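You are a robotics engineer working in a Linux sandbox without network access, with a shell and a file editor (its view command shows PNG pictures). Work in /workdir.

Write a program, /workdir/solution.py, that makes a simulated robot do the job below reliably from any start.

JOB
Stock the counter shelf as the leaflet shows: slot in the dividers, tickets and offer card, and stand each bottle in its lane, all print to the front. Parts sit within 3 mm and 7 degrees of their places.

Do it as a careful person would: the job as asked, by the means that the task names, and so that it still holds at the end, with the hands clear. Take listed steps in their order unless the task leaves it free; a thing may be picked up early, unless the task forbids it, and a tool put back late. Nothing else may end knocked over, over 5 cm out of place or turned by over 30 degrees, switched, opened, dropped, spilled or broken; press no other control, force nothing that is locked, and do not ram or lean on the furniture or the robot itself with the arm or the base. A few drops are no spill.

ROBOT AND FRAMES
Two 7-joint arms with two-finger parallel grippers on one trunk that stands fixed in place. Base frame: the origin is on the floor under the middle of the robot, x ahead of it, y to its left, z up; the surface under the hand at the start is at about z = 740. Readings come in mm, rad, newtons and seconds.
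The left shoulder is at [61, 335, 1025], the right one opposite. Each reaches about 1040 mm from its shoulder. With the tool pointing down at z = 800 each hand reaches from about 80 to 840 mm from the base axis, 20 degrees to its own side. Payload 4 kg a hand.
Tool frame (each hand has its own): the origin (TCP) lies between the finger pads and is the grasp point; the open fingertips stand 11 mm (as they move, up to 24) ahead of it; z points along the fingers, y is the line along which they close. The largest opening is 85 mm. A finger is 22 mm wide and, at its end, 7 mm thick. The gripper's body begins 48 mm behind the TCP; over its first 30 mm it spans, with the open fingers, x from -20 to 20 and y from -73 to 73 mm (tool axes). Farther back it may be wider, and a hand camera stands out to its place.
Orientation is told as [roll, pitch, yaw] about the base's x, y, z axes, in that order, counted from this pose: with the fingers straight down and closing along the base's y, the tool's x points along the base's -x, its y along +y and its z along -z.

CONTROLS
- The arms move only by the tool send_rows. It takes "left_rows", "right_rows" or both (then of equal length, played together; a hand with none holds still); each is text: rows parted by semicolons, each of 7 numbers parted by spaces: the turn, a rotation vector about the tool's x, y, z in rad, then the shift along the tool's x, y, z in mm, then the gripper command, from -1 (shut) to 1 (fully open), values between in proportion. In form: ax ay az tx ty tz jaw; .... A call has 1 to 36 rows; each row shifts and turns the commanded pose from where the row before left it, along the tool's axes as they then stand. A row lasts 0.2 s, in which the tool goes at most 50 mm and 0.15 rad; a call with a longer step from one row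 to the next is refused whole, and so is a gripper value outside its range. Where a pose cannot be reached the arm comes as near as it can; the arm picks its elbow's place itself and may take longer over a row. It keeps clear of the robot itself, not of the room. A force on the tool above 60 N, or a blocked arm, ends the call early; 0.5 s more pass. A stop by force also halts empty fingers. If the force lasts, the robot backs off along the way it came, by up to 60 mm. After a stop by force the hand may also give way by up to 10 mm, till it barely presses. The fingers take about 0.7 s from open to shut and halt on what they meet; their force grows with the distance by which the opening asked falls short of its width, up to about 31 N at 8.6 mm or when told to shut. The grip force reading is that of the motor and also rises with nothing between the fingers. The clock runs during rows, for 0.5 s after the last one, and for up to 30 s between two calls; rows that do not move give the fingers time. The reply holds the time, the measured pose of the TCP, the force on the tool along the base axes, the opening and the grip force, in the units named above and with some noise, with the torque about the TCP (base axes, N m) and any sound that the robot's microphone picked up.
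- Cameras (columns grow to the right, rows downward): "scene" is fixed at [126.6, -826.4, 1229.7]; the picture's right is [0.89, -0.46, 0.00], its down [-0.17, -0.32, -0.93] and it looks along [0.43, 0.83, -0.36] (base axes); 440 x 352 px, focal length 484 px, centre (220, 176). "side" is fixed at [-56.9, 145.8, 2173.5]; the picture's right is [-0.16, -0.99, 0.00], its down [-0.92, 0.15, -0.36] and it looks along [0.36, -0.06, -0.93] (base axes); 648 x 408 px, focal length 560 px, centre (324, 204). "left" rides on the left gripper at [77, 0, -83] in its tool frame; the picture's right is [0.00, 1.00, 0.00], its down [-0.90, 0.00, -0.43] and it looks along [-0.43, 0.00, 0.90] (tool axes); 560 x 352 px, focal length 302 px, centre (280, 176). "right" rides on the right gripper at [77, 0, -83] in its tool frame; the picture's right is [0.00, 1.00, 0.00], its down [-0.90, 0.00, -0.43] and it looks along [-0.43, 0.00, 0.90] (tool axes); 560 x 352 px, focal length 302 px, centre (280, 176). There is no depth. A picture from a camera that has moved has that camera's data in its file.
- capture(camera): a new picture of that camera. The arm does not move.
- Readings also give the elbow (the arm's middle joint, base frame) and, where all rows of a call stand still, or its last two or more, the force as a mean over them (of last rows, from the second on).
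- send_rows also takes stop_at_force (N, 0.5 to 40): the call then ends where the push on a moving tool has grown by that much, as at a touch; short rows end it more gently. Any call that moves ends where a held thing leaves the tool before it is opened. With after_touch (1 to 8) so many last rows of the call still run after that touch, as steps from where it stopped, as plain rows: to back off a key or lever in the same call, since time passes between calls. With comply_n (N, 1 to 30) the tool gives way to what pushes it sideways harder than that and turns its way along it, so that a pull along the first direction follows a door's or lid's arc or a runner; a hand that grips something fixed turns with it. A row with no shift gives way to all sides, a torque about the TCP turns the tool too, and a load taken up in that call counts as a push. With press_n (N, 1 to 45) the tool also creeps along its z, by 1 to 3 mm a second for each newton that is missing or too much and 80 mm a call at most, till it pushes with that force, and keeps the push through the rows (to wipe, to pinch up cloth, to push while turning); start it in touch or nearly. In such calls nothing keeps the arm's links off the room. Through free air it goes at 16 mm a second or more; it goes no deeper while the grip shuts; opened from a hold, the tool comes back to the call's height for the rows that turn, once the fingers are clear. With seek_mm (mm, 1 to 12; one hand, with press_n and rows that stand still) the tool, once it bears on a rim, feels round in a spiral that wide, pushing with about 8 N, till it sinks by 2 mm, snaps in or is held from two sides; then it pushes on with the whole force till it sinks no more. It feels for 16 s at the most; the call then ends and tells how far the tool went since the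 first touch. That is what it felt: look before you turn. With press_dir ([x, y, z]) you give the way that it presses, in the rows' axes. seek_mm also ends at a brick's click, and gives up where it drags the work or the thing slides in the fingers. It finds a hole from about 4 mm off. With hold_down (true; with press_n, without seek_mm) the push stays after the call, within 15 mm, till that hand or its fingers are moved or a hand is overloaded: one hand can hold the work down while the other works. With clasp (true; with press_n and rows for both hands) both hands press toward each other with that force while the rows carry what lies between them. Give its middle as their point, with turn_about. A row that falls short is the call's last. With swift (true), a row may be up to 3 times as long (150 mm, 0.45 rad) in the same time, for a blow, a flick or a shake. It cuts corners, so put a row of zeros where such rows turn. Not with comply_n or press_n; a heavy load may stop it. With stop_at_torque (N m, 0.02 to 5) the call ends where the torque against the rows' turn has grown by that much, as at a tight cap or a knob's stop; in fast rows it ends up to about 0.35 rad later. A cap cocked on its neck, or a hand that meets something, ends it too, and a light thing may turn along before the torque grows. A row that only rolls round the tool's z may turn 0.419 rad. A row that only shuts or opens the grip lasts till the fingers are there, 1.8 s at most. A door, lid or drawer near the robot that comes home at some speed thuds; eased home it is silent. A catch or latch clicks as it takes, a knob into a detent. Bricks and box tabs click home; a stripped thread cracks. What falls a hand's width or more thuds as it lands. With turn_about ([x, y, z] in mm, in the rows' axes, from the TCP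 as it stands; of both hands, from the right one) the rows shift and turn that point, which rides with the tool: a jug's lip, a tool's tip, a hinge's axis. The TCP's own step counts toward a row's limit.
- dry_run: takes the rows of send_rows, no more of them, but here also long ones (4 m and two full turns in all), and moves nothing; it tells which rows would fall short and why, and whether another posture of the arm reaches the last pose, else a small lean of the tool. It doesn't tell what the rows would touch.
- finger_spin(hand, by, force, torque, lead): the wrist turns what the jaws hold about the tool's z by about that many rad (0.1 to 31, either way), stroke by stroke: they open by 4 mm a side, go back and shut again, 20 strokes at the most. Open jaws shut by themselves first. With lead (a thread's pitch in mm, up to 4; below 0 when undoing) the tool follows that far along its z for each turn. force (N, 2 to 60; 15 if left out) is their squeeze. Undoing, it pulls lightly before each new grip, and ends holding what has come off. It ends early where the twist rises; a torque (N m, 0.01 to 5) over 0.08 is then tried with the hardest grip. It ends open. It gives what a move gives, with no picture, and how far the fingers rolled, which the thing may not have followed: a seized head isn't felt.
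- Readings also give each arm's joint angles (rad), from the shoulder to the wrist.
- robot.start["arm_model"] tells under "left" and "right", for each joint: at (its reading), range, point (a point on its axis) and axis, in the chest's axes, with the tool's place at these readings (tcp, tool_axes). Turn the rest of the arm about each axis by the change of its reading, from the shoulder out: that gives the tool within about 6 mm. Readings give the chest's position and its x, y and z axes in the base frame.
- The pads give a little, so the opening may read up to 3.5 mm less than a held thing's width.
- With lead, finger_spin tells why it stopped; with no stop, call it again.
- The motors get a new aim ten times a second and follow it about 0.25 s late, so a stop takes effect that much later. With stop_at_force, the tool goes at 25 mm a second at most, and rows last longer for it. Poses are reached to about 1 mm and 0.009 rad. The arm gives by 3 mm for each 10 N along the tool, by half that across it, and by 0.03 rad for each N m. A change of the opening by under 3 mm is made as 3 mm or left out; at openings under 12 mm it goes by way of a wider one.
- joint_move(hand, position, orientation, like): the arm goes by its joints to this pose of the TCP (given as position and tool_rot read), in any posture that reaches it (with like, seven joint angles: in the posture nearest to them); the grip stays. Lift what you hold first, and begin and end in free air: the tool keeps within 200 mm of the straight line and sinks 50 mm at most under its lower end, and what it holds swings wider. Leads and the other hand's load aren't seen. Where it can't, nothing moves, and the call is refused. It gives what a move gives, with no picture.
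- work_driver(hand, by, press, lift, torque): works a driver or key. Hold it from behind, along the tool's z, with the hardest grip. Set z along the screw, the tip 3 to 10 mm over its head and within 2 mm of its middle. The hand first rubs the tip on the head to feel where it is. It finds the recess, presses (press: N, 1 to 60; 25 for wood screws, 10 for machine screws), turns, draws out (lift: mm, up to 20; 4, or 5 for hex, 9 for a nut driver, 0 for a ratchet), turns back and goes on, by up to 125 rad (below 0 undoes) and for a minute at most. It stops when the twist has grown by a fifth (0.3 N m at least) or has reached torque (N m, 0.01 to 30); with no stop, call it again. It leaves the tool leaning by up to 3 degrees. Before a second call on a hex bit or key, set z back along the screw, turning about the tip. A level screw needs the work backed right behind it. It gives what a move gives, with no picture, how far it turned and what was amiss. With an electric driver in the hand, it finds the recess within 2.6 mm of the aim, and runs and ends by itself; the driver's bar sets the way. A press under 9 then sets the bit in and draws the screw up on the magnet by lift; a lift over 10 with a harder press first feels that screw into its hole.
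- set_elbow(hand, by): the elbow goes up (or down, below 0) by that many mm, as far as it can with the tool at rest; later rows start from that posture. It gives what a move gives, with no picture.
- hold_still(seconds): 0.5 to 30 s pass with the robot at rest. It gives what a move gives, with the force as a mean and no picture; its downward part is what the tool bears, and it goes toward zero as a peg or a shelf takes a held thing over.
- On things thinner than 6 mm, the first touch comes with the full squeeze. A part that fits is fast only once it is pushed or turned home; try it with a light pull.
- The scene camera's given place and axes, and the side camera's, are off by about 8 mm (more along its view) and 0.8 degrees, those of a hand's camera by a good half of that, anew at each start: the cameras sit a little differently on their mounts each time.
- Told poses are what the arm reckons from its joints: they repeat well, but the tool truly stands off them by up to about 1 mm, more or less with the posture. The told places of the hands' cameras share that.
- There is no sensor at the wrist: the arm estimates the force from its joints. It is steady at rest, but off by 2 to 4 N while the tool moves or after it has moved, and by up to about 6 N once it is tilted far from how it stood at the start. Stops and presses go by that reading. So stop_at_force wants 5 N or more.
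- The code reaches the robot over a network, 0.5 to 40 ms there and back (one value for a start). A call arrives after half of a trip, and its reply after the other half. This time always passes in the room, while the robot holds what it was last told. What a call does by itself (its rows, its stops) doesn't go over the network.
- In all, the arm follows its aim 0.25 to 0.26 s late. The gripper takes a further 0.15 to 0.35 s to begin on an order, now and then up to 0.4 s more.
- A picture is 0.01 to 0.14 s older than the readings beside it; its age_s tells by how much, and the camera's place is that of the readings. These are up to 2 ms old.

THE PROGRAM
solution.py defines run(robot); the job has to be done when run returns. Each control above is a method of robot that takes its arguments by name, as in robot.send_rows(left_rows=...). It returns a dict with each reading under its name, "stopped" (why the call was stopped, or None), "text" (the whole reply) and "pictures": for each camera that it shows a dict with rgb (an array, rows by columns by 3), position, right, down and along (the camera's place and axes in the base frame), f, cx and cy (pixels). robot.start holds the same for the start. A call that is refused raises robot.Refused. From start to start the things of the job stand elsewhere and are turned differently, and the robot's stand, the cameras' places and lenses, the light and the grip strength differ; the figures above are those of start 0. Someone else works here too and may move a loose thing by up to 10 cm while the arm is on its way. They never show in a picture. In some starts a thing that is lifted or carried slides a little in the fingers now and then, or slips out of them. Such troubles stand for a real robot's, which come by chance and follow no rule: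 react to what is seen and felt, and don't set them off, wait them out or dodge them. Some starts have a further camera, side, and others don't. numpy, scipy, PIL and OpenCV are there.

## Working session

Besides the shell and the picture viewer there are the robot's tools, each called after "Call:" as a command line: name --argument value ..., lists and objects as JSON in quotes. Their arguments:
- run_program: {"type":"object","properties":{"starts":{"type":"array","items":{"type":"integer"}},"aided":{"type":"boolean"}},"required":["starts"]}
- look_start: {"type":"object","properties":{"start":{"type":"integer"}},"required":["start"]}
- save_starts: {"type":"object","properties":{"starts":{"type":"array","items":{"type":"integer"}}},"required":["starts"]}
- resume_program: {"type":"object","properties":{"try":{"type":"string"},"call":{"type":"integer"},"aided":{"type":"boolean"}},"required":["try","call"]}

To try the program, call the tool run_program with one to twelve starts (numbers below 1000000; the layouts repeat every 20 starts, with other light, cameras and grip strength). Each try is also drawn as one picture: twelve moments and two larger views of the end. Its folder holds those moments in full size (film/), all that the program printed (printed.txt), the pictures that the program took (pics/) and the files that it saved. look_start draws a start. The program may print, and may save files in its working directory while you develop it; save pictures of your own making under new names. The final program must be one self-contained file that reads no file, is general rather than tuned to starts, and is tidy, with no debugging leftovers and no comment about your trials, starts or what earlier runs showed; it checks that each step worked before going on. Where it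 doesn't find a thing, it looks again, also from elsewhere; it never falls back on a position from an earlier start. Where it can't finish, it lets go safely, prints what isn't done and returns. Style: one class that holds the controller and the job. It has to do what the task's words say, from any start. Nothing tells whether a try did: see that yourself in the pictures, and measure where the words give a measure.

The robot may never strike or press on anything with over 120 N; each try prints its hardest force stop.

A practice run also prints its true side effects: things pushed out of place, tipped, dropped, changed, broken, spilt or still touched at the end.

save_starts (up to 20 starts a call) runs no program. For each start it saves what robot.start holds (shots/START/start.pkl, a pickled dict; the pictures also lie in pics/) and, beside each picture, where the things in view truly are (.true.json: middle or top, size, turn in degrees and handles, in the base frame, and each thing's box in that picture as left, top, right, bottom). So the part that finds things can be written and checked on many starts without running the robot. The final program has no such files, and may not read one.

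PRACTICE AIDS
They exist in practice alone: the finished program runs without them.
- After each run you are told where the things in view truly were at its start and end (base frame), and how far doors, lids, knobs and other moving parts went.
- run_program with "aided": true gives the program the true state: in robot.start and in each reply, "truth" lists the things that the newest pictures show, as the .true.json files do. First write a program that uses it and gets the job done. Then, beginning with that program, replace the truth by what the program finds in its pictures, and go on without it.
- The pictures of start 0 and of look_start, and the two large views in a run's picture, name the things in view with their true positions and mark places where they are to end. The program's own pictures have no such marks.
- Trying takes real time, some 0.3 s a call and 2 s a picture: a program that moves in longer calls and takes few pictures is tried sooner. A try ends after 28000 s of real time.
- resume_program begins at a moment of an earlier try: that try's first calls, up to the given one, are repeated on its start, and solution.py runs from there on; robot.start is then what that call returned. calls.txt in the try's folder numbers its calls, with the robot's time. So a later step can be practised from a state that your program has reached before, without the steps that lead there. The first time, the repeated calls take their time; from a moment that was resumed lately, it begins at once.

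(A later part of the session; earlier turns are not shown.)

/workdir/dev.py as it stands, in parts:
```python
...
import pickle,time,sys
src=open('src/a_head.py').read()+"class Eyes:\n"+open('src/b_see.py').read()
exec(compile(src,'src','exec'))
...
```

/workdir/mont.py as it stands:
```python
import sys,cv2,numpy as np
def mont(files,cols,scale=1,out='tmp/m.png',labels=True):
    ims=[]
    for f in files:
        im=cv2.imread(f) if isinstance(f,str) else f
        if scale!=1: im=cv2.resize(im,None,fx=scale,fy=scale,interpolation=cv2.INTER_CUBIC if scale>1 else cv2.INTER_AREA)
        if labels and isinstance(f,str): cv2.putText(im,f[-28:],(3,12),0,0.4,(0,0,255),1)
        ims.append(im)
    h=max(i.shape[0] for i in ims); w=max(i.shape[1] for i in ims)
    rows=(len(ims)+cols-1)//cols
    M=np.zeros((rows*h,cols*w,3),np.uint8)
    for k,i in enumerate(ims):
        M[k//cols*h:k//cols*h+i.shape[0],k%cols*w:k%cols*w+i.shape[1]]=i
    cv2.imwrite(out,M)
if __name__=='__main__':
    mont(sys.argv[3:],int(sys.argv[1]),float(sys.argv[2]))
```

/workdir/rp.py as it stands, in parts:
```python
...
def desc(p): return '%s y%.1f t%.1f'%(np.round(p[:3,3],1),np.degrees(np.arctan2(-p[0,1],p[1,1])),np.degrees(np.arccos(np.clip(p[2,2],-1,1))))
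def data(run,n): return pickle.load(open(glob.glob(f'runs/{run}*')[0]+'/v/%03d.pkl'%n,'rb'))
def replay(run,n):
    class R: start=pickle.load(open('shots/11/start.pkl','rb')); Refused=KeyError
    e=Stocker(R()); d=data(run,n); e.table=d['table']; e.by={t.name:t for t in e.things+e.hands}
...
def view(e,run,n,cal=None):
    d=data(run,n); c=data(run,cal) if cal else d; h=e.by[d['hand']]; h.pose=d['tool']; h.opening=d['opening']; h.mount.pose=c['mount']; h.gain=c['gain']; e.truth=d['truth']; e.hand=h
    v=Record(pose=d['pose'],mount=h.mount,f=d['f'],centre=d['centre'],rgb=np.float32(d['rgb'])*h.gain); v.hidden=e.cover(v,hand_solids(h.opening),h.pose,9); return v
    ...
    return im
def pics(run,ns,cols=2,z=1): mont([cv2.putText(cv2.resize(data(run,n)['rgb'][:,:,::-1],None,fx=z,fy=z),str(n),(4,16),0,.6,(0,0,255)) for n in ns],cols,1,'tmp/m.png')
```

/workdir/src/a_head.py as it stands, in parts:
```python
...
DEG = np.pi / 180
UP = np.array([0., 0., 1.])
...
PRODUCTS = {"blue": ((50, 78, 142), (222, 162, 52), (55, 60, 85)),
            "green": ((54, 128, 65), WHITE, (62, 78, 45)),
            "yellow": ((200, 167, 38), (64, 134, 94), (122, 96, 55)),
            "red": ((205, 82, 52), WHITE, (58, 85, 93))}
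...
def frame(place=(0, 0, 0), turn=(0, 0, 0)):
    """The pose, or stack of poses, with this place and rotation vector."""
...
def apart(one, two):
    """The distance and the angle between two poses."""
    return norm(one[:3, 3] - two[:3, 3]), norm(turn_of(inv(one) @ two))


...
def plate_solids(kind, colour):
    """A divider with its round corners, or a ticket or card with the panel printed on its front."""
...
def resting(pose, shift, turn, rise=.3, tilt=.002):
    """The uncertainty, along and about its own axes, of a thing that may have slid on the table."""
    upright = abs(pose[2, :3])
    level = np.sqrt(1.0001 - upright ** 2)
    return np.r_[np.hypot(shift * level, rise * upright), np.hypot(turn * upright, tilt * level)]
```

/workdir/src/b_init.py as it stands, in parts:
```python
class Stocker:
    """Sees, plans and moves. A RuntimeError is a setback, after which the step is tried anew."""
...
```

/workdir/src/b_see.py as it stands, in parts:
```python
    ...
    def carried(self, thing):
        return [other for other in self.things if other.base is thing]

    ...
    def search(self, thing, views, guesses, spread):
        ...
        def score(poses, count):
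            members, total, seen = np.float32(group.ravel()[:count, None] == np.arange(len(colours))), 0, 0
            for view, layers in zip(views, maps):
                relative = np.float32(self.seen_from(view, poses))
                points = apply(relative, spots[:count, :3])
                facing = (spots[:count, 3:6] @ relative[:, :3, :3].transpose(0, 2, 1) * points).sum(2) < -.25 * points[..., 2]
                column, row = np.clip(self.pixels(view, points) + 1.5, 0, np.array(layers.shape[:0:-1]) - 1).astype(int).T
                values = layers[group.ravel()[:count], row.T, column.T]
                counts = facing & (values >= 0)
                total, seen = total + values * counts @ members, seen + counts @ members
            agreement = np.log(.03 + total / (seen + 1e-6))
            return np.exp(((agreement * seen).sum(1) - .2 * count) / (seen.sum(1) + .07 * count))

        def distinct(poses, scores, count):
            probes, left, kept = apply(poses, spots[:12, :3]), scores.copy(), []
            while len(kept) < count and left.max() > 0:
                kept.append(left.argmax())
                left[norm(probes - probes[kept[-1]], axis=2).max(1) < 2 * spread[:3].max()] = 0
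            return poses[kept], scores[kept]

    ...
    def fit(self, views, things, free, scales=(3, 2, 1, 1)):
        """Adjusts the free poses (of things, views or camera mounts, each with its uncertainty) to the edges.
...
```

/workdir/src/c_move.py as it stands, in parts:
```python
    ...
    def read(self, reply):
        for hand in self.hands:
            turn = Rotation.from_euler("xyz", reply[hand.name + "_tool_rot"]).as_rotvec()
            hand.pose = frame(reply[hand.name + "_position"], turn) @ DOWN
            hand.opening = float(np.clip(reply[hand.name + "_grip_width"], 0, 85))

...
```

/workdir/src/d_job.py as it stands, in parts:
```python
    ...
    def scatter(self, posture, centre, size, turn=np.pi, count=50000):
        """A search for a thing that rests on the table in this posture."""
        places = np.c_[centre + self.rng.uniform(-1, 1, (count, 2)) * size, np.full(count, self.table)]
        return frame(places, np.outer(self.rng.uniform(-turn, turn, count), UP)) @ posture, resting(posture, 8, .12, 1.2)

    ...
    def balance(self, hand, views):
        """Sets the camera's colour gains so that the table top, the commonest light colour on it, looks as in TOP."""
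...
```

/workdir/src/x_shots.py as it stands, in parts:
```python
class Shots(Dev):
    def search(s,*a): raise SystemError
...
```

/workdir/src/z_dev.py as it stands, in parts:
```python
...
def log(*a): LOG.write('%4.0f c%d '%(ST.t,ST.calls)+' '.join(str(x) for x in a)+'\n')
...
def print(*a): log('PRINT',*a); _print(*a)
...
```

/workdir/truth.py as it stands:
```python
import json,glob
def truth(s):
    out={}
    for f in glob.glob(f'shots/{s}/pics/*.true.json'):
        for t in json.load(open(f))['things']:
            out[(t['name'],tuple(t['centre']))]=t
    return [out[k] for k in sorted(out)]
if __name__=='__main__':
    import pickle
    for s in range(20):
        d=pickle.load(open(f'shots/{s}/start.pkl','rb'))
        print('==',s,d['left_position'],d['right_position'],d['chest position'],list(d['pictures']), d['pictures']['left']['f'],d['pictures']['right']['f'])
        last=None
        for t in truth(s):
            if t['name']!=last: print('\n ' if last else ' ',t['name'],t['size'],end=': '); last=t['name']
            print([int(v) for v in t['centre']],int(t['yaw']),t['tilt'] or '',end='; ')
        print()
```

Call:
run_program --starts '[20,21,22,23,24,25,26,27,28,29]' --aided true

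```text
start 20: the program ran to its end; ended at 54 s after 34 calls; force stops 0; side effects: none; picture: runs/009_start20/film.png
truly, at the start (base frame, mm): counter shelf middle [577.0, 26.0, 827.0], turned 85.0 degrees; shelf divider middle [340.0, 150.0, 776.0], turned -84.0 degrees; shelf divider middle [377.0, 155.0, 776.0], turned -84.0 degrees; shelf divider middle [351.0, 49.0, 776.0], turned -84.0 degrees; shelf divider middle [388.0, 53.0, 776.0], turned -84.0 degrees; shelf ticket middle [408.0, -128.0, 768.0], turned -84.0 degrees; shelf ticket middle [362.0, -52.0, 768.0], turned -84.0 degrees; shelf ticket middle [441.0, -84.0, 768.0], turned -84.0 degrees; shelf ticket middle [370.0, -132.0, 768.0], turned -84.0 degrees; shelf ticket middle [399.0, -48.0, 768.0], turned -84.0 degrees; special offer card middle [421.0, 108.0, 787.0], turned -84.0 degrees; small toilet gel bottle middle [452.0, -243.0, 819.0], turned -64.0 degrees; small toilet gel bottle middle [547.0, -329.0, 819.0], turned 116.0 degrees; small floor cleaner bottle middle [463.0, -338.0, 819.0], turned -9.0 degrees; small floor cleaner bottle middle [621.0, -224.0, 819.0], turned -119.0 degrees; small dish liquid bottle middle [546.0, -216.0, 819.0], turned -130.0 degrees
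truly, at the end (base frame, mm): counter shelf middle [577.0, 26.0, 827.0], turned 85.0 degrees; shelf divider middle [340.0, 150.0, 776.0], turned -84.0 degrees; shelf divider middle [377.0, 155.0, 776.0], turned -84.0 degrees; shelf divider middle [351.0, 49.0, 776.0], turned -84.0 degrees; shelf divider middle [388.0, 53.0, 776.0], turned -84.0 degrees; shelf ticket middle [408.0, -128.0, 768.0], turned -84.0 degrees; shelf ticket middle [362.0, -52.0, 768.0], turned -84.0 degrees; shelf ticket middle [441.0, -84.0, 768.0], turned -84.0 degrees; shelf ticket middle [370.0, -132.0, 768.0], turned -84.0 degrees; shelf ticket middle [399.0, -48.0, 768.0], turned -84.0 degrees; special offer card middle [421.0, 108.0, 787.0], turned -84.0 degrees; small toilet gel bottle middle [452.0, -243.0, 819.0], turned -64.0 degrees; small toilet gel bottle middle [547.0, -329.0, 819.0], turned 116.0 degrees; small floor cleaner bottle middle [463.0, -338.0, 819.0], turned -9.0 degrees; small floor cleaner bottle middle [621.0, -224.0, 819.0], turned -119.0 degrees; small dish liquid bottle middle [546.0, -216.0, 819.0], turned -130.0 degrees

start 21: the program ran to its end; ended at 53 s after 34 calls; force stops 0; side effects: none; picture: runs/009_start21/film.png
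truly, at the start (base frame, mm): counter shelf middle [620.0, 19.0, 827.0], turned -94.0 degrees; shelf divider middle [440.0, 192.0, 776.0], turned -96.0 degrees; shelf divider middle [478.0, 188.0, 776.0], turned -96.0 degrees; shelf divider middle [429.0, 91.0, 776.0], turned -96.0 degrees; shelf divider middle [466.0, 86.0, 776.0], turned -96.0 degrees; shelf ticket middle [447.0, -95.0, 768.0], turned -96.0 degrees; shelf ticket middle [418.0, -11.0, 768.0], turned -96.0 degrees; shelf ticket middle [489.0, -59.0, 768.0], turned -96.0 degrees; shelf ticket middle [409.0, -90.0, 768.0], turned -96.0 degrees; shelf ticket middle [455.0, -15.0, 768.0], turned -96.0 degrees; special offer card middle [510.0, 133.0, 787.0], turned -96.0 degrees; small toilet gel bottle middle [484.0, -230.0, 819.0], turned -73.0 degrees; small toilet gel bottle middle [582.0, -335.0, 819.0], turned -103.0 degrees; small floor cleaner bottle middle [480.0, -326.0, 819.0], turned -18.0 degrees; small floor cleaner bottle middle [665.0, -232.0, 819.0], turned -146.0 degrees; small dish liquid bottle middle [569.0, -234.0, 819.0], turned 37.0 degrees
truly, at the end (base frame, mm): counter shelf middle [620.0, 19.0, 827.0], turned -94.0 degrees; shelf divider middle [440.0, 192.0, 776.0], turned -96.0 degrees; shelf divider middle [478.0, 188.0, 776.0], turned -96.0 degrees; shelf divider middle [429.0, 91.0, 776.0], turned -96.0 degrees; shelf divider middle [466.0, 86.0, 776.0], turned -96.0 degrees; shelf ticket middle [447.0, -95.0, 768.0], turned -96.0 degrees; shelf ticket middle [418.0, -11.0, 768.0], turned -96.0 degrees; shelf ticket middle [489.0, -59.0, 768.0], turned -96.0 degrees; shelf ticket middle [409.0, -90.0, 768.0], turned -96.0 degrees; shelf ticket middle [455.0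, -15.0, 768.0], turned -96.0 degrees; special offer card middle [510.0, 133.0, 787.0], turned -96.0 degrees; small toilet gel bottle middle [484.0, -230.0, 819.0], turned -73.0 degrees; small toilet gel bottle middle [582.0, -335.0, 819.0], turned -103.0 degrees; small floor cleaner bottle middle [480.0, -326.0, 819.0], turned -18.0 degrees; small floor cleaner bottle middle [665.0, -232.0, 819.0], turned -146.0 degrees; small dish liquid bottle middle [569.0, -234.0, 819.0], turned 37.0 degrees

start 22: the program ran to its end; ended at 55 s after 34 calls; force stops 0; side effects: none; picture: runs/009_start22/film.png
truly, at the start (base frame, mm): counter shelf middle [596.0, 27.0, 827.0], turned -85.0 degrees; shelf divider middle [381.0, 161.0, 776.0], turned -88.0 degrees; shelf divider middle [419.0, 162.0, 776.0], turned -88.0 degrees; shelf divider middle [384.0, 59.0, 776.0], turned -88.0 degrees; shelf divider middle [422.0, 60.0, 776.0], turned -88.0 degrees; shelf ticket middle [427.0, -122.0, 768.0], turned -88.0 degrees; shelf ticket middle [387.0, -43.0, 768.0], turned -88.0 degrees; shelf ticket middle [464.0, -81.0, 768.0], turned -88.0 degrees; shelf ticket middle [389.0, -123.0, 768.0], turned -88.0 degrees; shelf ticket middle [425.0, -42.0, 768.0], turned -88.0 degrees; special offer card middle [458.0, 112.0, 787.0], turned -88.0 degrees; small toilet gel bottle middle [449.0, -236.0, 819.0], turned -24.0 degrees; small toilet gel bottle middle [551.0, -337.0, 819.0], turned 111.0 degrees; small floor cleaner bottle middle [466.0, -338.0, 819.0], turned -14.0 degrees; small floor cleaner bottle middle [634.0, -240.0, 819.0], turned -124.0 degrees; small dish liquid bottle middle [549.0, -241.0, 819.0], turned 41.0 degrees
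truly, at the end (base frame, mm): counter shelf middle [596.0, 27.0, 827.0], turned -85.0 degrees; shelf divider middle [381.0, 161.0, 776.0], turned -88.0 degrees; shelf divider middle [419.0, 162.0, 776.0], turned -88.0 degrees; shelf divider middle [384.0, 59.0, 776.0], turned -88.0 degrees; shelf divider middle [422.0, 60.0, 776.0], turned -88.0 degrees; shelf ticket middle [427.0, -122.0, 768.0], turned -88.0 degrees; shelf ticket middle [387.0, -43.0, 768.0], turned -88.0 degrees; shelf ticket middle [464.0, -81.0, 768.0], turned -88.0 degrees; shelf ticket middle [389.0, -123.0, 768.0], turned -88.0 degrees; shelf ticket middle [425.0, -42.0, 768.0], turned -88.0 degrees; special offer card middle [458.0, 112.0, 787.0], turned -88.0 degrees; small toilet gel bottle middle [449.0, -236.0, 819.0], turned -24.0 degrees; small toilet gel bottle middle [551.0, -337.0, 819.0], turned 111.0 degrees; small floor cleaner bottle middle [466.0, -338.0, 819.0], turned -14.0 degrees; small floor cleaner bottle middle [634.0, -240.0, 819.0], turned -124.0 degrees; small dish liquid bottle middle [549.0, -241.0, 819.0], turned 41.0 degrees

start 23: the program ran to its end; ended at 54 s after 34 calls; force stops 0; side effects: none; picture: runs/009_start23/film.png
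truly, at the start (base frame, mm): counter shelf middle [519.0, -35.0, 827.0], turned -77.0 degrees; shelf divider middle [303.0, 84.0, 776.0], turned -86.0 degrees; shelf divider middle [341.0, 87.0, 776.0], turned -86.0 degrees; shelf divider middle [310.0, -18.0, 776.0], turned -86.0 degrees; shelf divider middle [348.0, -15.0, 776.0], turned -86.0 degrees; shelf ticket middle [361.0, -196.0, 768.0], turned -86.0 degrees; shelf ticket middle [317.0, -119.0, 768.0], turned -86.0 degrees; shelf ticket middle [396.0, -154.0, 768.0], turned -86.0 degrees; shelf ticket middle [323.0, -199.0, 768.0], turned -86.0 degrees; shelf ticket middle [355.0, -117.0, 768.0], turned -86.0 degrees; special offer card middle [382.0, 39.0, 787.0], turned -86.0 degrees; small toilet gel bottle middle [386.0, -336.0, 819.0], turned -68.0 degrees; small toilet gel bottle middle [475.0, -428.0, 819.0], turned 112.0 degrees; small floor cleaner bottle middle [396.0, -450.0, 819.0], turned 86.0 degrees; small floor cleaner bottle middle [556.0, -329.0, 819.0], turned -123.0 degrees; small dish liquid bottle middle [455.0, -310.0, 819.0], turned -140.0 degrees
truly, at the end (base frame, mm): counter shelf middle [519.0, -35.0, 827.0], turned -77.0 degrees; shelf divider middle [303.0, 84.0, 776.0], turned -86.0 degrees; shelf divider middle [341.0, 87.0, 776.0], turned -86.0 degrees; shelf divider middle [310.0, -18.0, 776.0], turned -86.0 degrees; shelf divider middle [348.0, -15.0, 776.0], turned -86.0 degrees; shelf ticket middle [361.0, -196.0, 768.0], turned -86.0 degrees; shelf ticket middle [317.0, -119.0, 768.0], turned -86.0 degrees; shelf ticket middle [396.0, -154.0, 768.0], turned -86.0 degrees; shelf ticket middle [323.0, -199.0, 768.0], turned -86.0 degrees; shelf ticket middle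 [355.0, -117.0, 768.0], turned -86.0 degrees; special offer card middle [382.0, 39.0, 787.0], turned -86.0 degrees; small toilet gel bottle middle [386.0, -336.0, 819.0], turned -68.0 degrees; small toilet gel bottle middle [475.0, -428.0, 819.0], turned 112.0 degrees; small floor cleaner bottle middle [396.0, -450.0, 819.0], turned 86.0 degrees; small floor cleaner bottle middle [556.0, -329.0, 819.0], turned -123.0 degrees; small dish liquid bottle middle [455.0, -310.0, 819.0], turned -140.0 degrees

start 24: the program ran to its end; ended at 54 s after 34 calls; force stops 0; side effects: none; picture: runs/009_start24/film.png
truly, at the start (base frame, mm): counter shelf middle [528.0, 38.0, 827.0], turned -94.0 degrees; shelf divider middle [351.0, 160.0, 776.0], turned -100.0 degrees; shelf divider middle [389.0, 154.0, 776.0], turned -100.0 degrees; shelf divider middle [334.0, 60.0, 776.0], turned -100.0 degrees; shelf divider middle [371.0, 53.0, 776.0], turned -100.0 degrees; shelf ticket middle [340.0, -126.0, 768.0], turned -100.0 degrees; shelf ticket middle [316.0, -41.0, 768.0], turned -100.0 degrees; shelf ticket middle [384.0, -93.0, 768.0], turned -100.0 degrees; shelf ticket middle [302.0, -119.0, 768.0], turned -100.0 degrees; shelf ticket middle [353.0, -47.0, 768.0], turned -100.0 degrees; special offer card middle [417.0, 97.0, 787.0], turned -100.0 degrees; small toilet gel bottle middle [366.0, -259.0, 819.0], turned -72.0 degrees; small toilet gel bottle middle [448.0, -357.0, 819.0], turned 108.0 degrees; small floor cleaner bottle middle [363.0, -355.0, 819.0], turned -17.0 degrees; small floor cleaner bottle middle [536.0, -264.0, 819.0], turned -127.0 degrees; small dish liquid bottle middle [451.0, -261.0, 819.0], turned 38.0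 degrees
truly, at the end (base frame, mm): counter shelf middle [528.0, 38.0, 827.0], turned -94.0 degrees; shelf divider middle [351.0, 160.0, 776.0], turned -100.0 degrees; shelf divider middle [389.0, 154.0, 776.0], turned -100.0 degrees; shelf divider middle [334.0, 60.0, 776.0], turned -100.0 degrees; shelf divider middle [371.0, 53.0, 776.0], turned -100.0 degrees; shelf ticket middle [340.0, -126.0, 768.0], turned -100.0 degrees; shelf ticket middle [316.0, -41.0, 768.0], turned -100.0 degrees; shelf ticket middle [384.0, -93.0, 768.0], turned -100.0 degrees; shelf ticket middle [302.0, -119.0, 768.0], turned -100.0 degrees; shelf ticket middle [353.0, -47.0, 768.0], turned -100.0 degrees; special offer card middle [417.0, 97.0, 787.0], turned -100.0 degrees; small toilet gel bottle middle [366.0, -259.0, 819.0], turned -72.0 degrees; small toilet gel bottle middle [448.0, -357.0, 819.0], turned 108.0 degrees; small floor cleaner bottle middle [363.0, -355.0, 819.0], turned -17.0 degrees; small floor cleaner bottle middle [536.0, -264.0, 819.0], turned -127.0 degrees; small dish liquid bottle middle [451.0, -261.0, 819.0], turned 38.0 degrees

start 25: the program ran to its end; ended at 53 s after 34 calls; force stops 0; side effects: none; picture: runs/009_start25/film.png
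truly, at the start (base frame, mm): counter shelf middle [559.0, -101.0, 827.0], turned -103.0 degrees; shelf divider middle [355.0, 43.0, 776.0], turned -95.0 degrees; shelf divider middle [392.0, 39.0, 776.0], turned -95.0 degrees; shelf divider middle [345.0, -59.0, 776.0], turned -95.0 degrees; shelf divider middle [383.0, -63.0, 776.0], turned -95.0 degrees; shelf ticket middle [366.0, -244.0, 768.0], turned -95.0 degrees; shelf ticket middle [335.0, -161.0, 768.0], turned -95.0 degrees; shelf ticket middle [407.0, -208.0, 768.0], turned -95.0 degrees; shelf ticket middle [328.0, -240.0, 768.0], turned -95.0 degrees; shelf ticket middle [373.0, -164.0, 768.0], turned -95.0 degrees; special offer card middle [425.0, -15.0, 787.0], turned -95.0 degrees; small toilet gel bottle middle [400.0, -386.0, 819.0], turned -69.0 degrees; small toilet gel bottle middle [487.0, -480.0, 819.0], turned 111.0 degrees; small floor cleaner bottle middle [402.0, -482.0, 819.0], turned -14.0 degrees; small floor cleaner bottle middle [570.0, -382.0, 819.0], turned -124.0 degrees; small dish liquid bottle middle [480.0, -360.0, 819.0], turned -158.0 degrees
truly, at the end (base frame, mm): counter shelf middle [559.0, -101.0, 827.0], turned -103.0 degrees; shelf divider middle [355.0, 43.0, 776.0], turned -95.0 degrees; shelf divider middle [392.0, 39.0, 776.0], turned -95.0 degrees; shelf divider middle [345.0, -59.0, 776.0], turned -95.0 degrees; shelf divider middle [383.0, -63.0, 776.0], turned -95.0 degrees; shelf ticket middle [366.0, -244.0, 768.0], turned -95.0 degrees; shelf ticket middle [335.0, -161.0, 768.0], turned -95.0 degrees; shelf ticket middle [407.0, -208.0, 768.0], turned -95.0 degrees; shelf ticket middle [328.0, -240.0, 768.0], turned -95.0 degrees; shelf ticket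 middle [373.0, -164.0, 768.0], turned -95.0 degrees; special offer card middle [425.0, -15.0, 787.0], turned -95.0 degrees; small toilet gel bottle middle [400.0, -386.0, 819.0], turned -69.0 degrees; small toilet gel bottle middle [487.0, -480.0, 819.0], turned 111.0 degrees; small floor cleaner bottle middle [402.0, -482.0, 819.0], turned -14.0 degrees; small floor cleaner bottle middle [570.0, -382.0, 819.0], turned -124.0 degrees; small dish liquid bottle middle [480.0, -360.0, 819.0], turned -158.0 degrees

start 26: the program ran to its end; ended at 54 s after 34 calls; force stops 0; side effects: none; picture: runs/009_start26/film.png
truly, at the start (base frame, mm): counter shelf middle [631.0, 41.0, 827.0], turned -87.0 degrees; shelf divider middle [407.0, 127.0, 776.0], turned -83.0 degrees; shelf divider middle [445.0, 131.0, 776.0], turned -83.0 degrees; shelf divider middle [419.0, 26.0, 776.0], turned -83.0 degrees; shelf divider middle [457.0, 30.0, 776.0], turned -83.0 degrees; shelf ticket middle [478.0, -151.0, 768.0], turned -83.0 degrees; shelf ticket middle [431.0, -76.0, 768.0], turned -83.0 degrees; shelf ticket middle [511.0, -107.0, 768.0], turned -83.0 degrees; shelf ticket middle [441.0, -155.0, 768.0], turned -83.0 degrees; shelf ticket middle [469.0, -71.0, 768.0], turned -83.0 degrees; special offer card middle [489.0, 85.0, 787.0], turned -83.0 degrees; small toilet gel bottle middle [529.0, -291.0, 819.0], turned -56.0 degrees; small toilet gel bottle middle [634.0, -364.0, 819.0], turned 124.0 degrees; small floor cleaner bottle middle [551.0, -384.0, 819.0], turned -1.0 degrees; small floor cleaner bottle middle [694.0, -251.0, 819.0], turned -111.0 degrees; small dish liquid bottle middle [612.0, -271.0, 819.0], turned 54.0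 degrees
truly, at the end (base frame, mm): counter shelf middle [631.0, 41.0, 827.0], turned -87.0 degrees; shelf divider middle [407.0, 127.0, 776.0], turned -83.0 degrees; shelf divider middle [445.0, 131.0, 776.0], turned -83.0 degrees; shelf divider middle [419.0, 26.0, 776.0], turned -83.0 degrees; shelf divider middle [457.0, 30.0, 776.0], turned -83.0 degrees; shelf ticket middle [478.0, -151.0, 768.0], turned -83.0 degrees; shelf ticket middle [431.0, -76.0, 768.0], turned -83.0 degrees; shelf ticket middle [511.0, -107.0, 768.0], turned -83.0 degrees; shelf ticket middle [441.0, -155.0, 768.0], turned -83.0 degrees; shelf ticket middle [469.0, -71.0, 768.0], turned -83.0 degrees; special offer card middle [489.0, 85.0, 787.0], turned -83.0 degrees; small toilet gel bottle middle [529.0, -291.0, 819.0], turned -56.0 degrees; small toilet gel bottle middle [634.0, -364.0, 819.0], turned 124.0 degrees; small floor cleaner bottle middle [551.0, -384.0, 819.0], turned -1.0 degrees; small floor cleaner bottle middle [694.0, -251.0, 819.0], turned -111.0 degrees; small dish liquid bottle middle [612.0, -271.0, 819.0], turned 54.0 degrees

start 27: the program ran to its end; ended at 54 s after 34 calls; force stops 0; side effects: none; picture: runs/009_start27/film.png
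truly, at the start (base frame, mm): counter shelf middle [548.0, 54.0, 827.0], turned -90.0 degrees; shelf divider middle [340.0, 172.0, 776.0], turned -88.0 degrees; shelf divider middle [378.0, 173.0, 776.0], turned -88.0 degrees; shelf divider middle [343.0, 70.0, 776.0], turned -88.0 degrees; shelf divider middle [381.0, 71.0, 776.0], turned -88.0 degrees; shelf ticket middle [386.0, -111.0, 768.0], turned -88.0 degrees; shelf ticket middle [346.0, -32.0, 768.0], turned -88.0 degrees; shelf ticket middle [423.0, -70.0, 768.0], turned -88.0 degrees; shelf ticket middle [348.0, -112.0, 768.0], turned -88.0 degrees; shelf ticket middle [383.0, -31.0, 768.0], turned -88.0 degrees; special offer card middle [417.0, 123.0, 787.0], turned -88.0 degrees; small toilet gel bottle middle [437.0, -245.0, 819.0], turned -69.0 degrees; small toilet gel bottle middle [525.0, -339.0, 819.0], turned 111.0 degrees; small floor cleaner bottle middle [440.0, -341.0, 819.0], turned -14.0 degrees; small floor cleaner bottle middle [607.0, -241.0, 819.0], turned -124.0 degrees; small dish liquid bottle middle [514.0, -222.0, 819.0], turned 71.0 degrees
truly, at the end (base frame, mm): counter shelf middle [548.0, 54.0, 827.0], turned -90.0 degrees; shelf divider middle [340.0, 172.0, 776.0], turned -88.0 degrees; shelf divider middle [378.0, 173.0, 776.0], turned -88.0 degrees; shelf divider middle [343.0, 70.0, 776.0], turned -88.0 degrees; shelf divider middle [381.0, 71.0, 776.0], turned -88.0 degrees; shelf ticket middle [386.0, -111.0, 768.0], turned -88.0 degrees; shelf ticket middle [346.0, -32.0, 768.0], turned -88.0 degrees; shelf ticket middle [423.0, -70.0, 768.0], turned -88.0 degrees; shelf ticket middle [348.0, -112.0, 768.0], turned -88.0 degrees; shelf ticket middle [383.0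, -31.0, 768.0], turned -88.0 degrees; special offer card middle [417.0, 123.0, 787.0], turned -88.0 degrees; small toilet gel bottle middle [437.0, -245.0, 819.0], turned -69.0 degrees; small toilet gel bottle middle [525.0, -339.0, 819.0], turned 111.0 degrees; small floor cleaner bottle middle [440.0, -341.0, 819.0], turned -14.0 degrees; small floor cleaner bottle middle [607.0, -241.0, 819.0], turned -124.0 degrees; small dish liquid bottle middle [514.0, -222.0, 819.0], turned 71.0 degrees

start 28: the program ran to its end; ended at 54 s after 34 calls; force stops 0; side effects: none; picture: runs/009_start28/film.png
truly, at the start (base frame, mm): counter shelf middle [551.0, -22.0, 827.0], turned -95.0 degrees; shelf divider middle [342.0, 147.0, 776.0], turned -93.0 degrees; shelf divider middle [380.0, 144.0, 776.0], turned -93.0 degrees; shelf divider middle [336.0, 45.0, 776.0], turned -93.0 degrees; shelf divider middle [374.0, 43.0, 776.0], turned -93.0 degrees; shelf ticket middle [364.0, -139.0, 768.0], turned -93.0 degrees; shelf ticket middle [330.0, -57.0, 768.0], turned -93.0 degrees; shelf ticket middle [404.0, -101.0, 768.0], turned -93.0 degrees; shelf ticket middle [326.0, -137.0, 768.0], turned -93.0 degrees; shelf ticket middle [368.0, -59.0, 768.0], turned -93.0 degrees; special offer card middle [415.0, 91.0, 787.0], turned -93.0 degrees; small toilet gel bottle middle [402.0, -242.0, 819.0], turned 39.0 degrees; small toilet gel bottle middle [472.0, -367.0, 819.0], turned -14.0 degrees; small floor cleaner bottle middle [395.0, -354.0, 819.0], turned -18.0 degrees; small floor cleaner bottle middle [569.0, -267.0, 819.0], turned -128.0 degrees; small dish liquid bottle middle [490.0, -248.0, 819.0], turned 10.0 degrees
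truly, at the end (base frame, mm): counter shelf middle [551.0, -22.0, 827.0], turned -95.0 degrees; shelf divider middle [342.0, 147.0, 776.0], turned -93.0 degrees; shelf divider middle [380.0, 144.0, 776.0], turned -93.0 degrees; shelf divider middle [336.0, 45.0, 776.0], turned -93.0 degrees; shelf divider middle [374.0, 43.0, 776.0], turned -93.0 degrees; shelf ticket middle [364.0, -139.0, 768.0], turned -93.0 degrees; shelf ticket middle [330.0, -57.0, 768.0], turned -93.0 degrees; shelf ticket middle [404.0, -101.0, 768.0], turned -93.0 degrees; shelf ticket middle [326.0, -137.0, 768.0], turned -93.0 degrees; shelf ticket middle [368.0, -59.0, 768.0], turned -93.0 degrees; special offer card middle [415.0, 91.0, 787.0], turned -93.0 degrees; small toilet gel bottle middle [402.0, -242.0, 819.0], turned 39.0 degrees; small toilet gel bottle middle [472.0, -367.0, 819.0], turned -14.0 degrees; small floor cleaner bottle middle [395.0, -354.0, 819.0], turned -18.0 degrees; small floor cleaner bottle middle [569.0, -267.0, 819.0], turned -128.0 degrees; small dish liquid bottle middle [490.0, -248.0, 819.0], turned 10.0 degrees

start 29: the program ran to its end; ended at 55 s after 34 calls; force stops 0; side effects: none; picture: runs/009_start29/film.png
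truly, at the start (base frame, mm): counter shelf middle [647.0, 17.0, 827.0], turned -97.0 degrees; shelf divider middle [457.0, 176.0, 776.0], turned -95.0 degrees; shelf divider middle [495.0, 173.0, 776.0], turned -95.0 degrees; shelf divider middle [447.0, 75.0, 776.0], turned -95.0 degrees; shelf divider middle [485.0, 71.0, 776.0], turned -95.0 degrees; shelf ticket middle [468.0, -110.0, 768.0], turned -95.0 degrees; shelf ticket middle [438.0, -27.0, 768.0], turned -95.0 degrees; shelf ticket middle [509.0, -74.0, 768.0], turned -95.0 degrees; shelf ticket middle [430.0, -106.0, 768.0], turned -95.0 degrees; shelf ticket middle [475.0, -30.0, 768.0], turned -95.0 degrees; special offer card middle [528.0, 118.0, 787.0], turned -95.0 degrees; small toilet gel bottle middle [512.0, -249.0, 819.0], turned -74.0 degrees; small toilet gel bottle middle [592.0, -333.0, 819.0], turned 6.0 degrees; small floor cleaner bottle middle [506.0, -345.0, 819.0], turned -19.0 degrees; small floor cleaner bottle middle [682.0, -260.0, 819.0], turned -129.0 degrees; small dish liquid bottle middle [597.0, -255.0, 819.0], turned 36.0 degrees
truly, at the end (base frame, mm): counter shelf middle [647.0, 17.0, 827.0], turned -97.0 degrees; shelf divider middle [457.0, 176.0, 776.0], turned -95.0 degrees; shelf divider middle [495.0, 173.0, 776.0], turned -95.0 degrees; shelf divider middle [447.0, 75.0, 776.0], turned -95.0 degrees; shelf divider middle [485.0, 71.0, 776.0], turned -95.0 degrees; shelf ticket middle [468.0, -110.0, 768.0], turned -95.0 degrees; shelf ticket middle [438.0, -27.0, 768.0], turned -95.0 degrees; shelf ticket middle [509.0, -74.0, 768.0], turned -95.0 degrees; shelf ticket middle [430.0, -106.0, 768.0], turned -95.0 degrees; shelf ticket middle [475.0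, -30.0, 768.0], turned -95.0 degrees; special offer card middle [528.0, 118.0, 787.0], turned -95.0 degrees; small toilet gel bottle middle [512.0, -249.0, 819.0], turned -74.0 degrees; small toilet gel bottle middle [592.0, -333.0, 819.0], turned 6.0 degrees; small floor cleaner bottle middle [506.0, -345.0, 819.0], turned -19.0 degrees; small floor cleaner bottle middle [682.0, -260.0, 819.0], turned -129.0 degrees; small dish liquid bottle middle [597.0, -255.0, 819.0], turned 36.0 degrees
```

```bash
cd /workdir; tail -qn1 runs/009_*/log.txt | tr '\n' ';'; python - <<'E'
from rp import *
ims=[]
for s in range(20,30):
    d=data(f'009_start{s}',5); ims.append(cv2.putText(d['rgb'][:,:,::-1].copy(),str(s),(4,16),0,.6,(0,0,255)))
mont(ims[:9],3,1,'tmp/m.png')
E
```

```text
  54 c34 END real 58;  53 c34 END real 58;  55 c34 END real 61;  54 c34 END real 58;  54 c34 END real 61;  53 c34 END real 59;  54 c34 END real 59;  54 c34 END real 60;  54 c34 END real 60;  55 c34 END real 62;
```

View /workdir/tmp/m.png

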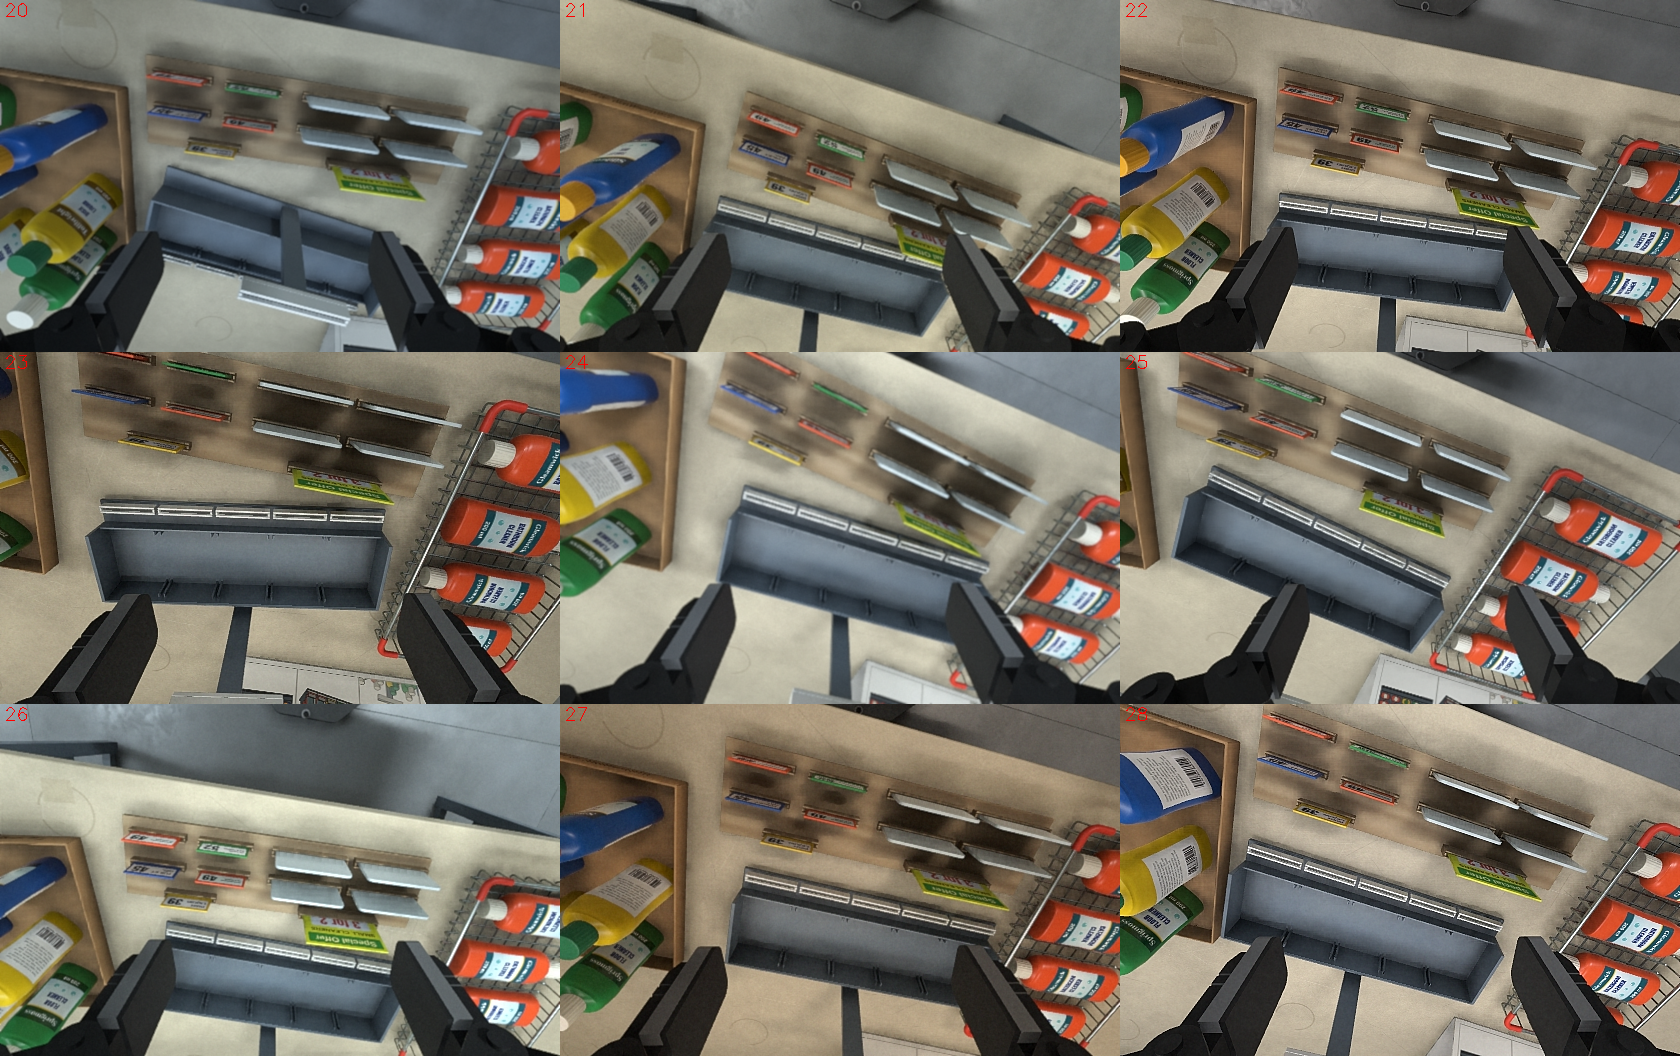

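```bash
cd /workdir && cat > t4.py <<'E'
from rp import *
from truth import truth
def load(run):
    class R: start=pickle.load(open('shots/11/start.pkl','rb')); Refused=KeyError
    e=Stocker(R()); e.by={t.name:t for t in e.things+e.hands}
    V=[view(e,run,n,1) for n in range(1,11)]
    e.balance(e.hands[0],V[:5]); e.balance(e.hands[1],V[5:]); return e,V
def trueposes(s):
    T=truth(s%20); c=[t for t in T if 'card' in t['name']][0]; sh=[t for t in T if t['name']=='counter shelf'][0]
    rack=frame((*c['centre'][:2],740),(c['yaw']+90)*DEG*UP)@frame((-38.1,-88.3,0))
    return frame((*sh['centre'][:2],740),(sh['yaw']+90)*DEG*UP),rack
if __name__=='__main__':
  for s in range(20,30):
    e,V=load(f'009_start{s}'); sh,rk=trueposes(s); views=[V[k] for k in (3,4,7,9)]; out=''
    def rep(t,true):
        P,S=e.search(t,views,*e.scatter(np.eye(4),(520,0),300,count=80000))
        ok=[apart(p,true)[0]<20 and apart(p,true)[1]<.2 for p in P]
        return ' | '+' '.join(('*' if o else '')+'%d'%(100*x) for o,x in zip(ok[:4],S))
    out+=rep(e.shelf,sh)
    out+=rep(e.rack,rk)
    for t,c in zip([t for t in e.things if t.kind=='ticket'],('green','red','red','blue','yellow')): t.solids=plate_solids('ticket',PRODUCTS[c][0])
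    out+=rep(e.rack,rk)
    for t in e.carried(e.rack): t.base=None; t.pose=None
    out+=rep(e.rack,rk)
    print(s,out,[h.gain for h in e.hands])
E
python t4.py
```

```text
20  | *45 44 43 41 | 31 31 30 30 | *33 *31 24 23 | 37 37 36 35 [array([1.32, 1.21, 1.13], dtype=float32), array([1.25, 1.25, 1.22], dtype=float32)]
21  | 42 41 41 41 | *36 34 *32 32 | *32 26 24 24 | *42 38 38 38 [array([1.03, 1.02, 1.06], dtype=float32), array([0.97, 0.99, 1.05], dtype=float32)]
22  | *38 36 35 35 | *31 30 29 27 | *37 27 27 26 | *40 39 37 37 [array([1.18, 1.19, 1.21], dtype=float32), array([1.14, 1.17, 1.19], dtype=float32)]
23  | *43 42 42 40 | *34 *33 33 33 | *39 37 36 *35 | 42 *42 41 41 [array([1.25, 1.25, 1.29], dtype=float32), array([1.14, 1.08, 1.09], dtype=float32)]
24  | *45 43 40 38 | *32 30 29 29 | *35 29 29 27 | *36 35 35 34 [array([1.03, 0.99, 0.96], dtype=float32), array([0.98, 0.99, 0.99], dtype=float32)]
25  | *38 38 36 34 | *34 32 30 28 | *32 25 21 19 | 32 *32 32 32 [array([1.2 , 1.18, 1.16], dtype=float32), array([1.17, 1.15, 1.17], dtype=float32)]
26  | *42 41 41 41 | *36 *35 33 32 | *36 32 26 24 | 35 35 34 34 [array([0.97, 0.93, 0.92], dtype=float32), array([1.14, 1.1 , 1.11], dtype=float32)]
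27  | *40 38 37 36 | *33 30 *30 30 | *34 24 23 23 | 37 *37 *36 36 [array([1.15, 1.22, 1.31], dtype=float32), array([1.07, 1.06, 1.1 ], dtype=float32)]
28  | *43 41 40 40 | 32 31 31 31 | *39 26 25 24 | *39 *38 37 37 [array([1.1 , 1.1 , 1.11], dtype=float32), array([0.92, 0.89, 0.9 ], dtype=float32)]
29  | *41 40 36 36 | *40 36 36 32 | *37 *30 27 *26 | 37 37 37 35 [array([0.91, 0.91, 0.95], dtype=float32), array([0.94, 0.93, 0.98], dtype=float32)]
```

```bash
cd /workdir && cat > t5.py <<'E'
from t4 import *
for s in (21,26,20):
    e,V=load(f'009_start{s}'); sh,rk=trueposes(s); views=[V[k] for k in (3,4,7,9)]
    for t,c in zip([t for t in e.things if t.kind=='ticket'],('green','red','red','blue','yellow')): t.solids=plate_solids('ticket',PRODUCTS[c][0])
    for t,true in ((e.shelf,sh),(e.rack,rk)):
        P,S=e.search(t,views,*e.scatter(np.eye(4),(520,0),300,count=80000))
        for p,x in zip(P,S):
            t.pose=p; t0=time.time()
            for h in e.hands: h.mount.pose=np.eye(4)
            m,n=e.fit(views,[t]+e.carried(t),[(t,resting(p,8,.1,1.,.001))]+[(h.mount,np.array([4,4,6,.009,.009,.009])) for h in e.hands],(4,3,2,1))
            print(s,t.name,'%.0f'%(100*x),desc(inv(true)@p),'->',desc(inv(true)@t.pose),int(m.sum()),n.sum(),'%.2f %.1fs'%(m.sum()/n.sum(),time.time()-t0))
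        for h in e.hands: h.mount.pose=np.eye(4)
        t.pose=None
E
python t5.py
```

```text
21 shelf 42 [40.3 11.3 -0.8] y-173.0 t0.1 -> [38.2 -0.4 -1.5] y-178.7 t0.1 468 3028 0.15 0.4s
21 shelf 42 [34.1 69.5 -0.6] y-173.9 t0.3 -> [36.4 66.4 -1.1] y-179.3 t0.3 502 2540 0.20 0.4s
21 shelf 42 [48.  15.9  0.7] y-163.5 t0.2 -> [41.5 13.2  0.9] y-164.7 t0.2 204 2753 0.07 0.4s
21 shelf 42 [35.3 32.1  0. ] y-175.2 t0.1 -> [33.5 27.8 -0.5] y-179.8 t0.1 534 2880 0.19 0.4s
21 shelf 41 [ 13.1 138.2   1.6] y-148.7 t0.1 -> [  6.5 139.3   1.3] y-152.1 t0.1 210 2128 0.10 0.3s
21 shelf 41 [-0.5  0.5  0.9] y0.4 t0.2 -> [ 0.7 -1.8  1.7] y-0.2 t0.2 3337 3902 0.86 0.5s
21 rack 31 [ 4.8  3.6 -0.6] y-1.7 t0.3 -> [-0.4  0.5  1.2] y-0.7 t0.1 5887 7373 0.80 1.5s
21 rack 28 [-25.2  13.8  -2.6] y2.9 t0.1 -> [-21.1  -2.3  -3. ] y0.3 t0.1 2340 7238 0.32 1.4s
21 rack 25 [-127.   133.8    0.5] y80.0 t0.1 -> [-132.8  140.7    0.6] y78.6 t0.1 274 4500 0.06 1.1s
21 rack 25 [-130.3  148.4    1.3] y70.0 t0.1 -> [-135.6  146.8    1.3] y72.8 t0.1 263 4424 0.06 1.1s
21 rack 24 [-127.8  161.7   -1.8] y59.6 t0.2 -> [-125.6  159.1   -1.6] y61.2 t0.2 289 4728 0.06 1.1s
21 rack 24 [-139.9  136.4    2.2] y74.8 t0.5 -> [-137.4  140.2    2.3] y74.4 t0.5 281 4459 0.06 1.0s
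26 shelf 43 [ 0.   5.  -1.6] y1.8 t0.4 -> [ 0.6 -0.6 -0.4] y-0.8 t0.3 3363 3876 0.87 0.5s
26 shelf 41 [ -3.1 -20.5   2.8] y2.0 t0.2 -> [ 1.9 -5.   3.2] y-1.5 t0.1 2847 3807 0.75 0.5s
26 shelf 41 [34.8 71.6  0.9] y-175.1 t0.2 -> [35.8 71.5  0. ] y179.8 t0.2 496 2438 0.20 0.4s
26 shelf 41 [ 35.1 144.4  -0.5] y-155.9 t0.4 -> [ 34.8 157.5  -0.4] y-156.2 t0.4 128 1560 0.08 0.3s
26 shelf 41 [ 44.  137.6  -1. ] y-158.9 t0.1 -> [ 47.5 143.7  -1. ] y-155.0 t0.1 117 1630 0.07 0.3s
26 shelf 40 [ -0.  -62.4   1.2] y-0.2 t0.5 -> [ -0.8 -67.9   1.8] y-0.6 t0.4 2550 3692 0.69 0.5s
26 rack 37 [ 2.2 -5.3 -0.6] y-1.3 t0.1 -> [-0.5  0.8  0.5] y-0.3 t0.1 5920 7465 0.79 1.5s
26 rack 26 [ 190.4 -288.7    0.7] y-87.0 t0.5 -> [ 190.  -280.8    0.4] y-83.8 t0.5 346 2328 0.15 0.7s
26 rack 25 [ 198.1 -303.9   -1.2] y-89.7 t0.1 -> [ 188.4 -288.4   -0.9] y-85.5 t0.1 264 2331 0.11 0.7s
26 rack 24 [ 141.  -256.2    0.9] y-92.7 t0.1 -> [ 137.1 -262.2    0.9] y-90.8 t0.1 197 3153 0.06 0.8s
26 rack 23 [ 205.9 -295.5    1.9] y-53.5 t0.1 -> [ 212.9 -302.6    1.8] y-57.3 t0.1 106 1235 0.09 0.5s
20 shelf 45 [3.5 3.  2.9] y-0.6 t0.2 -> [ 0.1 -0.2  0.6] y-0.2 t0.1 3559 4176 0.85 0.6s
20 shelf 44 [ -0.2 -58.8   0.1] y2.8 t0.1 -> [  0.9 -62.8   0. ] y0.5 t0.1 1902 3667 0.52 0.5s
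20 shelf 43 [ -4.9 -73.7  -0.8] y-2.0 t0.2 -> [  0.8 -70.7   0.6] y-0.2 t0.2 1806 3562 0.51 0.5s
20 shelf 42 [-13.5 -93.9  -1.8] y-4.9 t0.3 -> [ -0.1 -99.   -1. ] y0.2 t0.3 903 3143 0.29 0.5s
20 shelf 40 [  -7.  -122.3    0.9] y-3.1 t0.1 -> [   2.3 -131.     0.9] y0.2 t0.1 1084 2880 0.38 0.4s
20 rack 33 [ 0.7  1.3 -0.7] y1.6 t0.3 -> [-0.   2.1 -0.4] y-0.8 t0.3 5517 7218 0.76 1.4s
20 rack 27 [-69.  250.6   0.4] y-167.3 t0.1 -> [-48.3 259.3   0.5] y-178.7 t0.0 667 3034 0.22 0.7s
20 rack 26 [-61.5 232.4   2.2] y-167.4 t0.2 -> [-46.2 249.7   1.9] y-179.5 t0.2 757 3197 0.24 0.8s
20 rack 25 [-32.6 238.9  -0.4] y170.6 t0.1 -> [-29.9 239.7  -0.3] y172.9 t0.1 342 3516 0.10 0.8s
20 rack 25 [-77.1 228.1  -4. ] y-162.2 t0.1 -> [-63.7 237.3  -4.1] y-170.5 t0.1 325 3242 0.10 0.8s
20 rack 23 [ 12.  194.2   2.4] y160.3 t0.2 -> [ 12.7 185.5   2.6] y161.0 t0.2 383 5417 0.07 1.1s
```

```bash
cd /workdir && python - <<'E'
def sub(path,a,b,count=1):
    s=open(path).read(); assert a in s,(path,a); open(path,'w').write(s.replace(a,b,count))
sub('src/b_see.py','''            agreement = np.log(.03 + total / (seen + 1e-6))
            return np.exp(((agreement * seen).sum(1) - .2 * count) / (seen.sum(1) + .07 * count))
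''','''            return (seen * np.log((.03 + total / (seen + 1e-6)) / BASE)).sum(1) / count
''')
sub('src/b_see.py','''left.max() > 0:''','''left.max() > -np.inf:''')
sub('src/b_see.py','''.max()] = 0''','''.max()] = -np.inf''')
E
sed -i 's/^from rp import \*/from rp import *\nimport rp\nrp.BASE=float(sys.argv[1]) if len(sys.argv)>1 else .2/' t4.py; (python t4.py .2 | cut -c1-110) & (python t4.py .1 | cut -c1-110 > tmp/o2); wait; echo; cat tmp/o2
```

```text
20  | *186 169 156 | *99 74 62 61 | *99 52 47 45 | *181 168 163 163 [array([1.32, 1.21, 1.13], dtype=float32),
21  | 149 *148 139 138 | *116 87 85 *83 | *115 82 29 27 | *231 218 217 203 [array([1.03, 1.02, 1.06], dtype=fl
22  | *142 *136 120 113 | *103 83 80 *78 | *103 23 21 19 | *191 185 184 183 [array([1.18, 1.19, 1.21], dtype=f
23  | *189 175 173 166 | *83 72 67 61 | *87 43 39 38 | *197 *184 166 163 [array([1.25, 1.25, 1.29], dtype=floa
24  | *195 194 186 182 | *91 78 76 76 | *94 50 34 30 | *172 151 142 140 [array([1.03, 0.99, 0.96], dtype=float
25  | *147 138 127 | *90 *89 78 *77 | *60 53 4 4 | 124 *122 116 104 [array([1.2 , 1.18, 1.16], dtype=float32),
26  | *156 *154 147 143 | *144 *113 108 82 | *131 *116 83 35 | *173 160 149 144 [array([0.97, 0.93, 0.92], dty
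27  | *165 *158 *157 156 | *101 85 79 66 | *99 69 37 32 | 172 170 *169 167 [array([1.15, 1.22, 1.31], dtype=fl
28  | *180 169 148 143 | 91 *89 *78 64 | *107 38 38 36 | *182 *168 *163 159 [array([1.1 , 1.1 , 1.11], dtype=f
29  | 143 *139 133 | *150 120 *117 | *136 *103 12 8 | *192 173 169 166 [array([0.91, 0.91, 0.95], dtype=float3

20  | *335 305 302 291 | *210 199 197 195 | *187 149 134 133 | 368 363 360 *358 [array([1.32, 1.21, 1.13], dty
21  | *281 280 278 274 | *284 248 246 *245 | *240 *211 206 118 | *410 389 388 373 [array([1.03, 1.02, 1.06], d
22  | *285 270 251 | *237 226 225 215 | *240 163 *160 139 | *379 *374 354 353 [array([1.18, 1.19, 1.21], dtype
23  | *345 *331 328 321 | *182 168 164 163 | *173 *168 113 112 | 327 324 *318 318 [array([1.25, 1.25, 1.29], d
24  | *353 *352 348 346 | *208 197 194 193 | *202 179 *175 119 | *341 340 *340 [array([1.03, 0.99, 0.96], dtyp
25  | *291 291 282 281 | *216 *207 197 195 | *189 *169 124 119 | *306 299 298 293 [array([1.2 , 1.18, 1.16], d
26  | *289 276 271 262 | *306 268 *254 250 | *284 *196 183 | *350 346 342 338 [array([0.97, 0.93, 0.92], dtype
27  | *316 *308 307 *305 | *212 200 *195 195 | *185 166 117 115 | *366 359 357 351 [array([1.15, 1.22, 1.31], 
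28  | *331 323 | *205 201 197 192 | *213 *210 150 149 | 330 *326 320 315 [array([1.1 , 1.1 , 1.11], dtype=floa
29  | 268 261 *260 253 | *269 247 *240 238 | *260 230 201 | 374 *372 369 356 [array([0.91, 0.91, 0.95], dtype=
```

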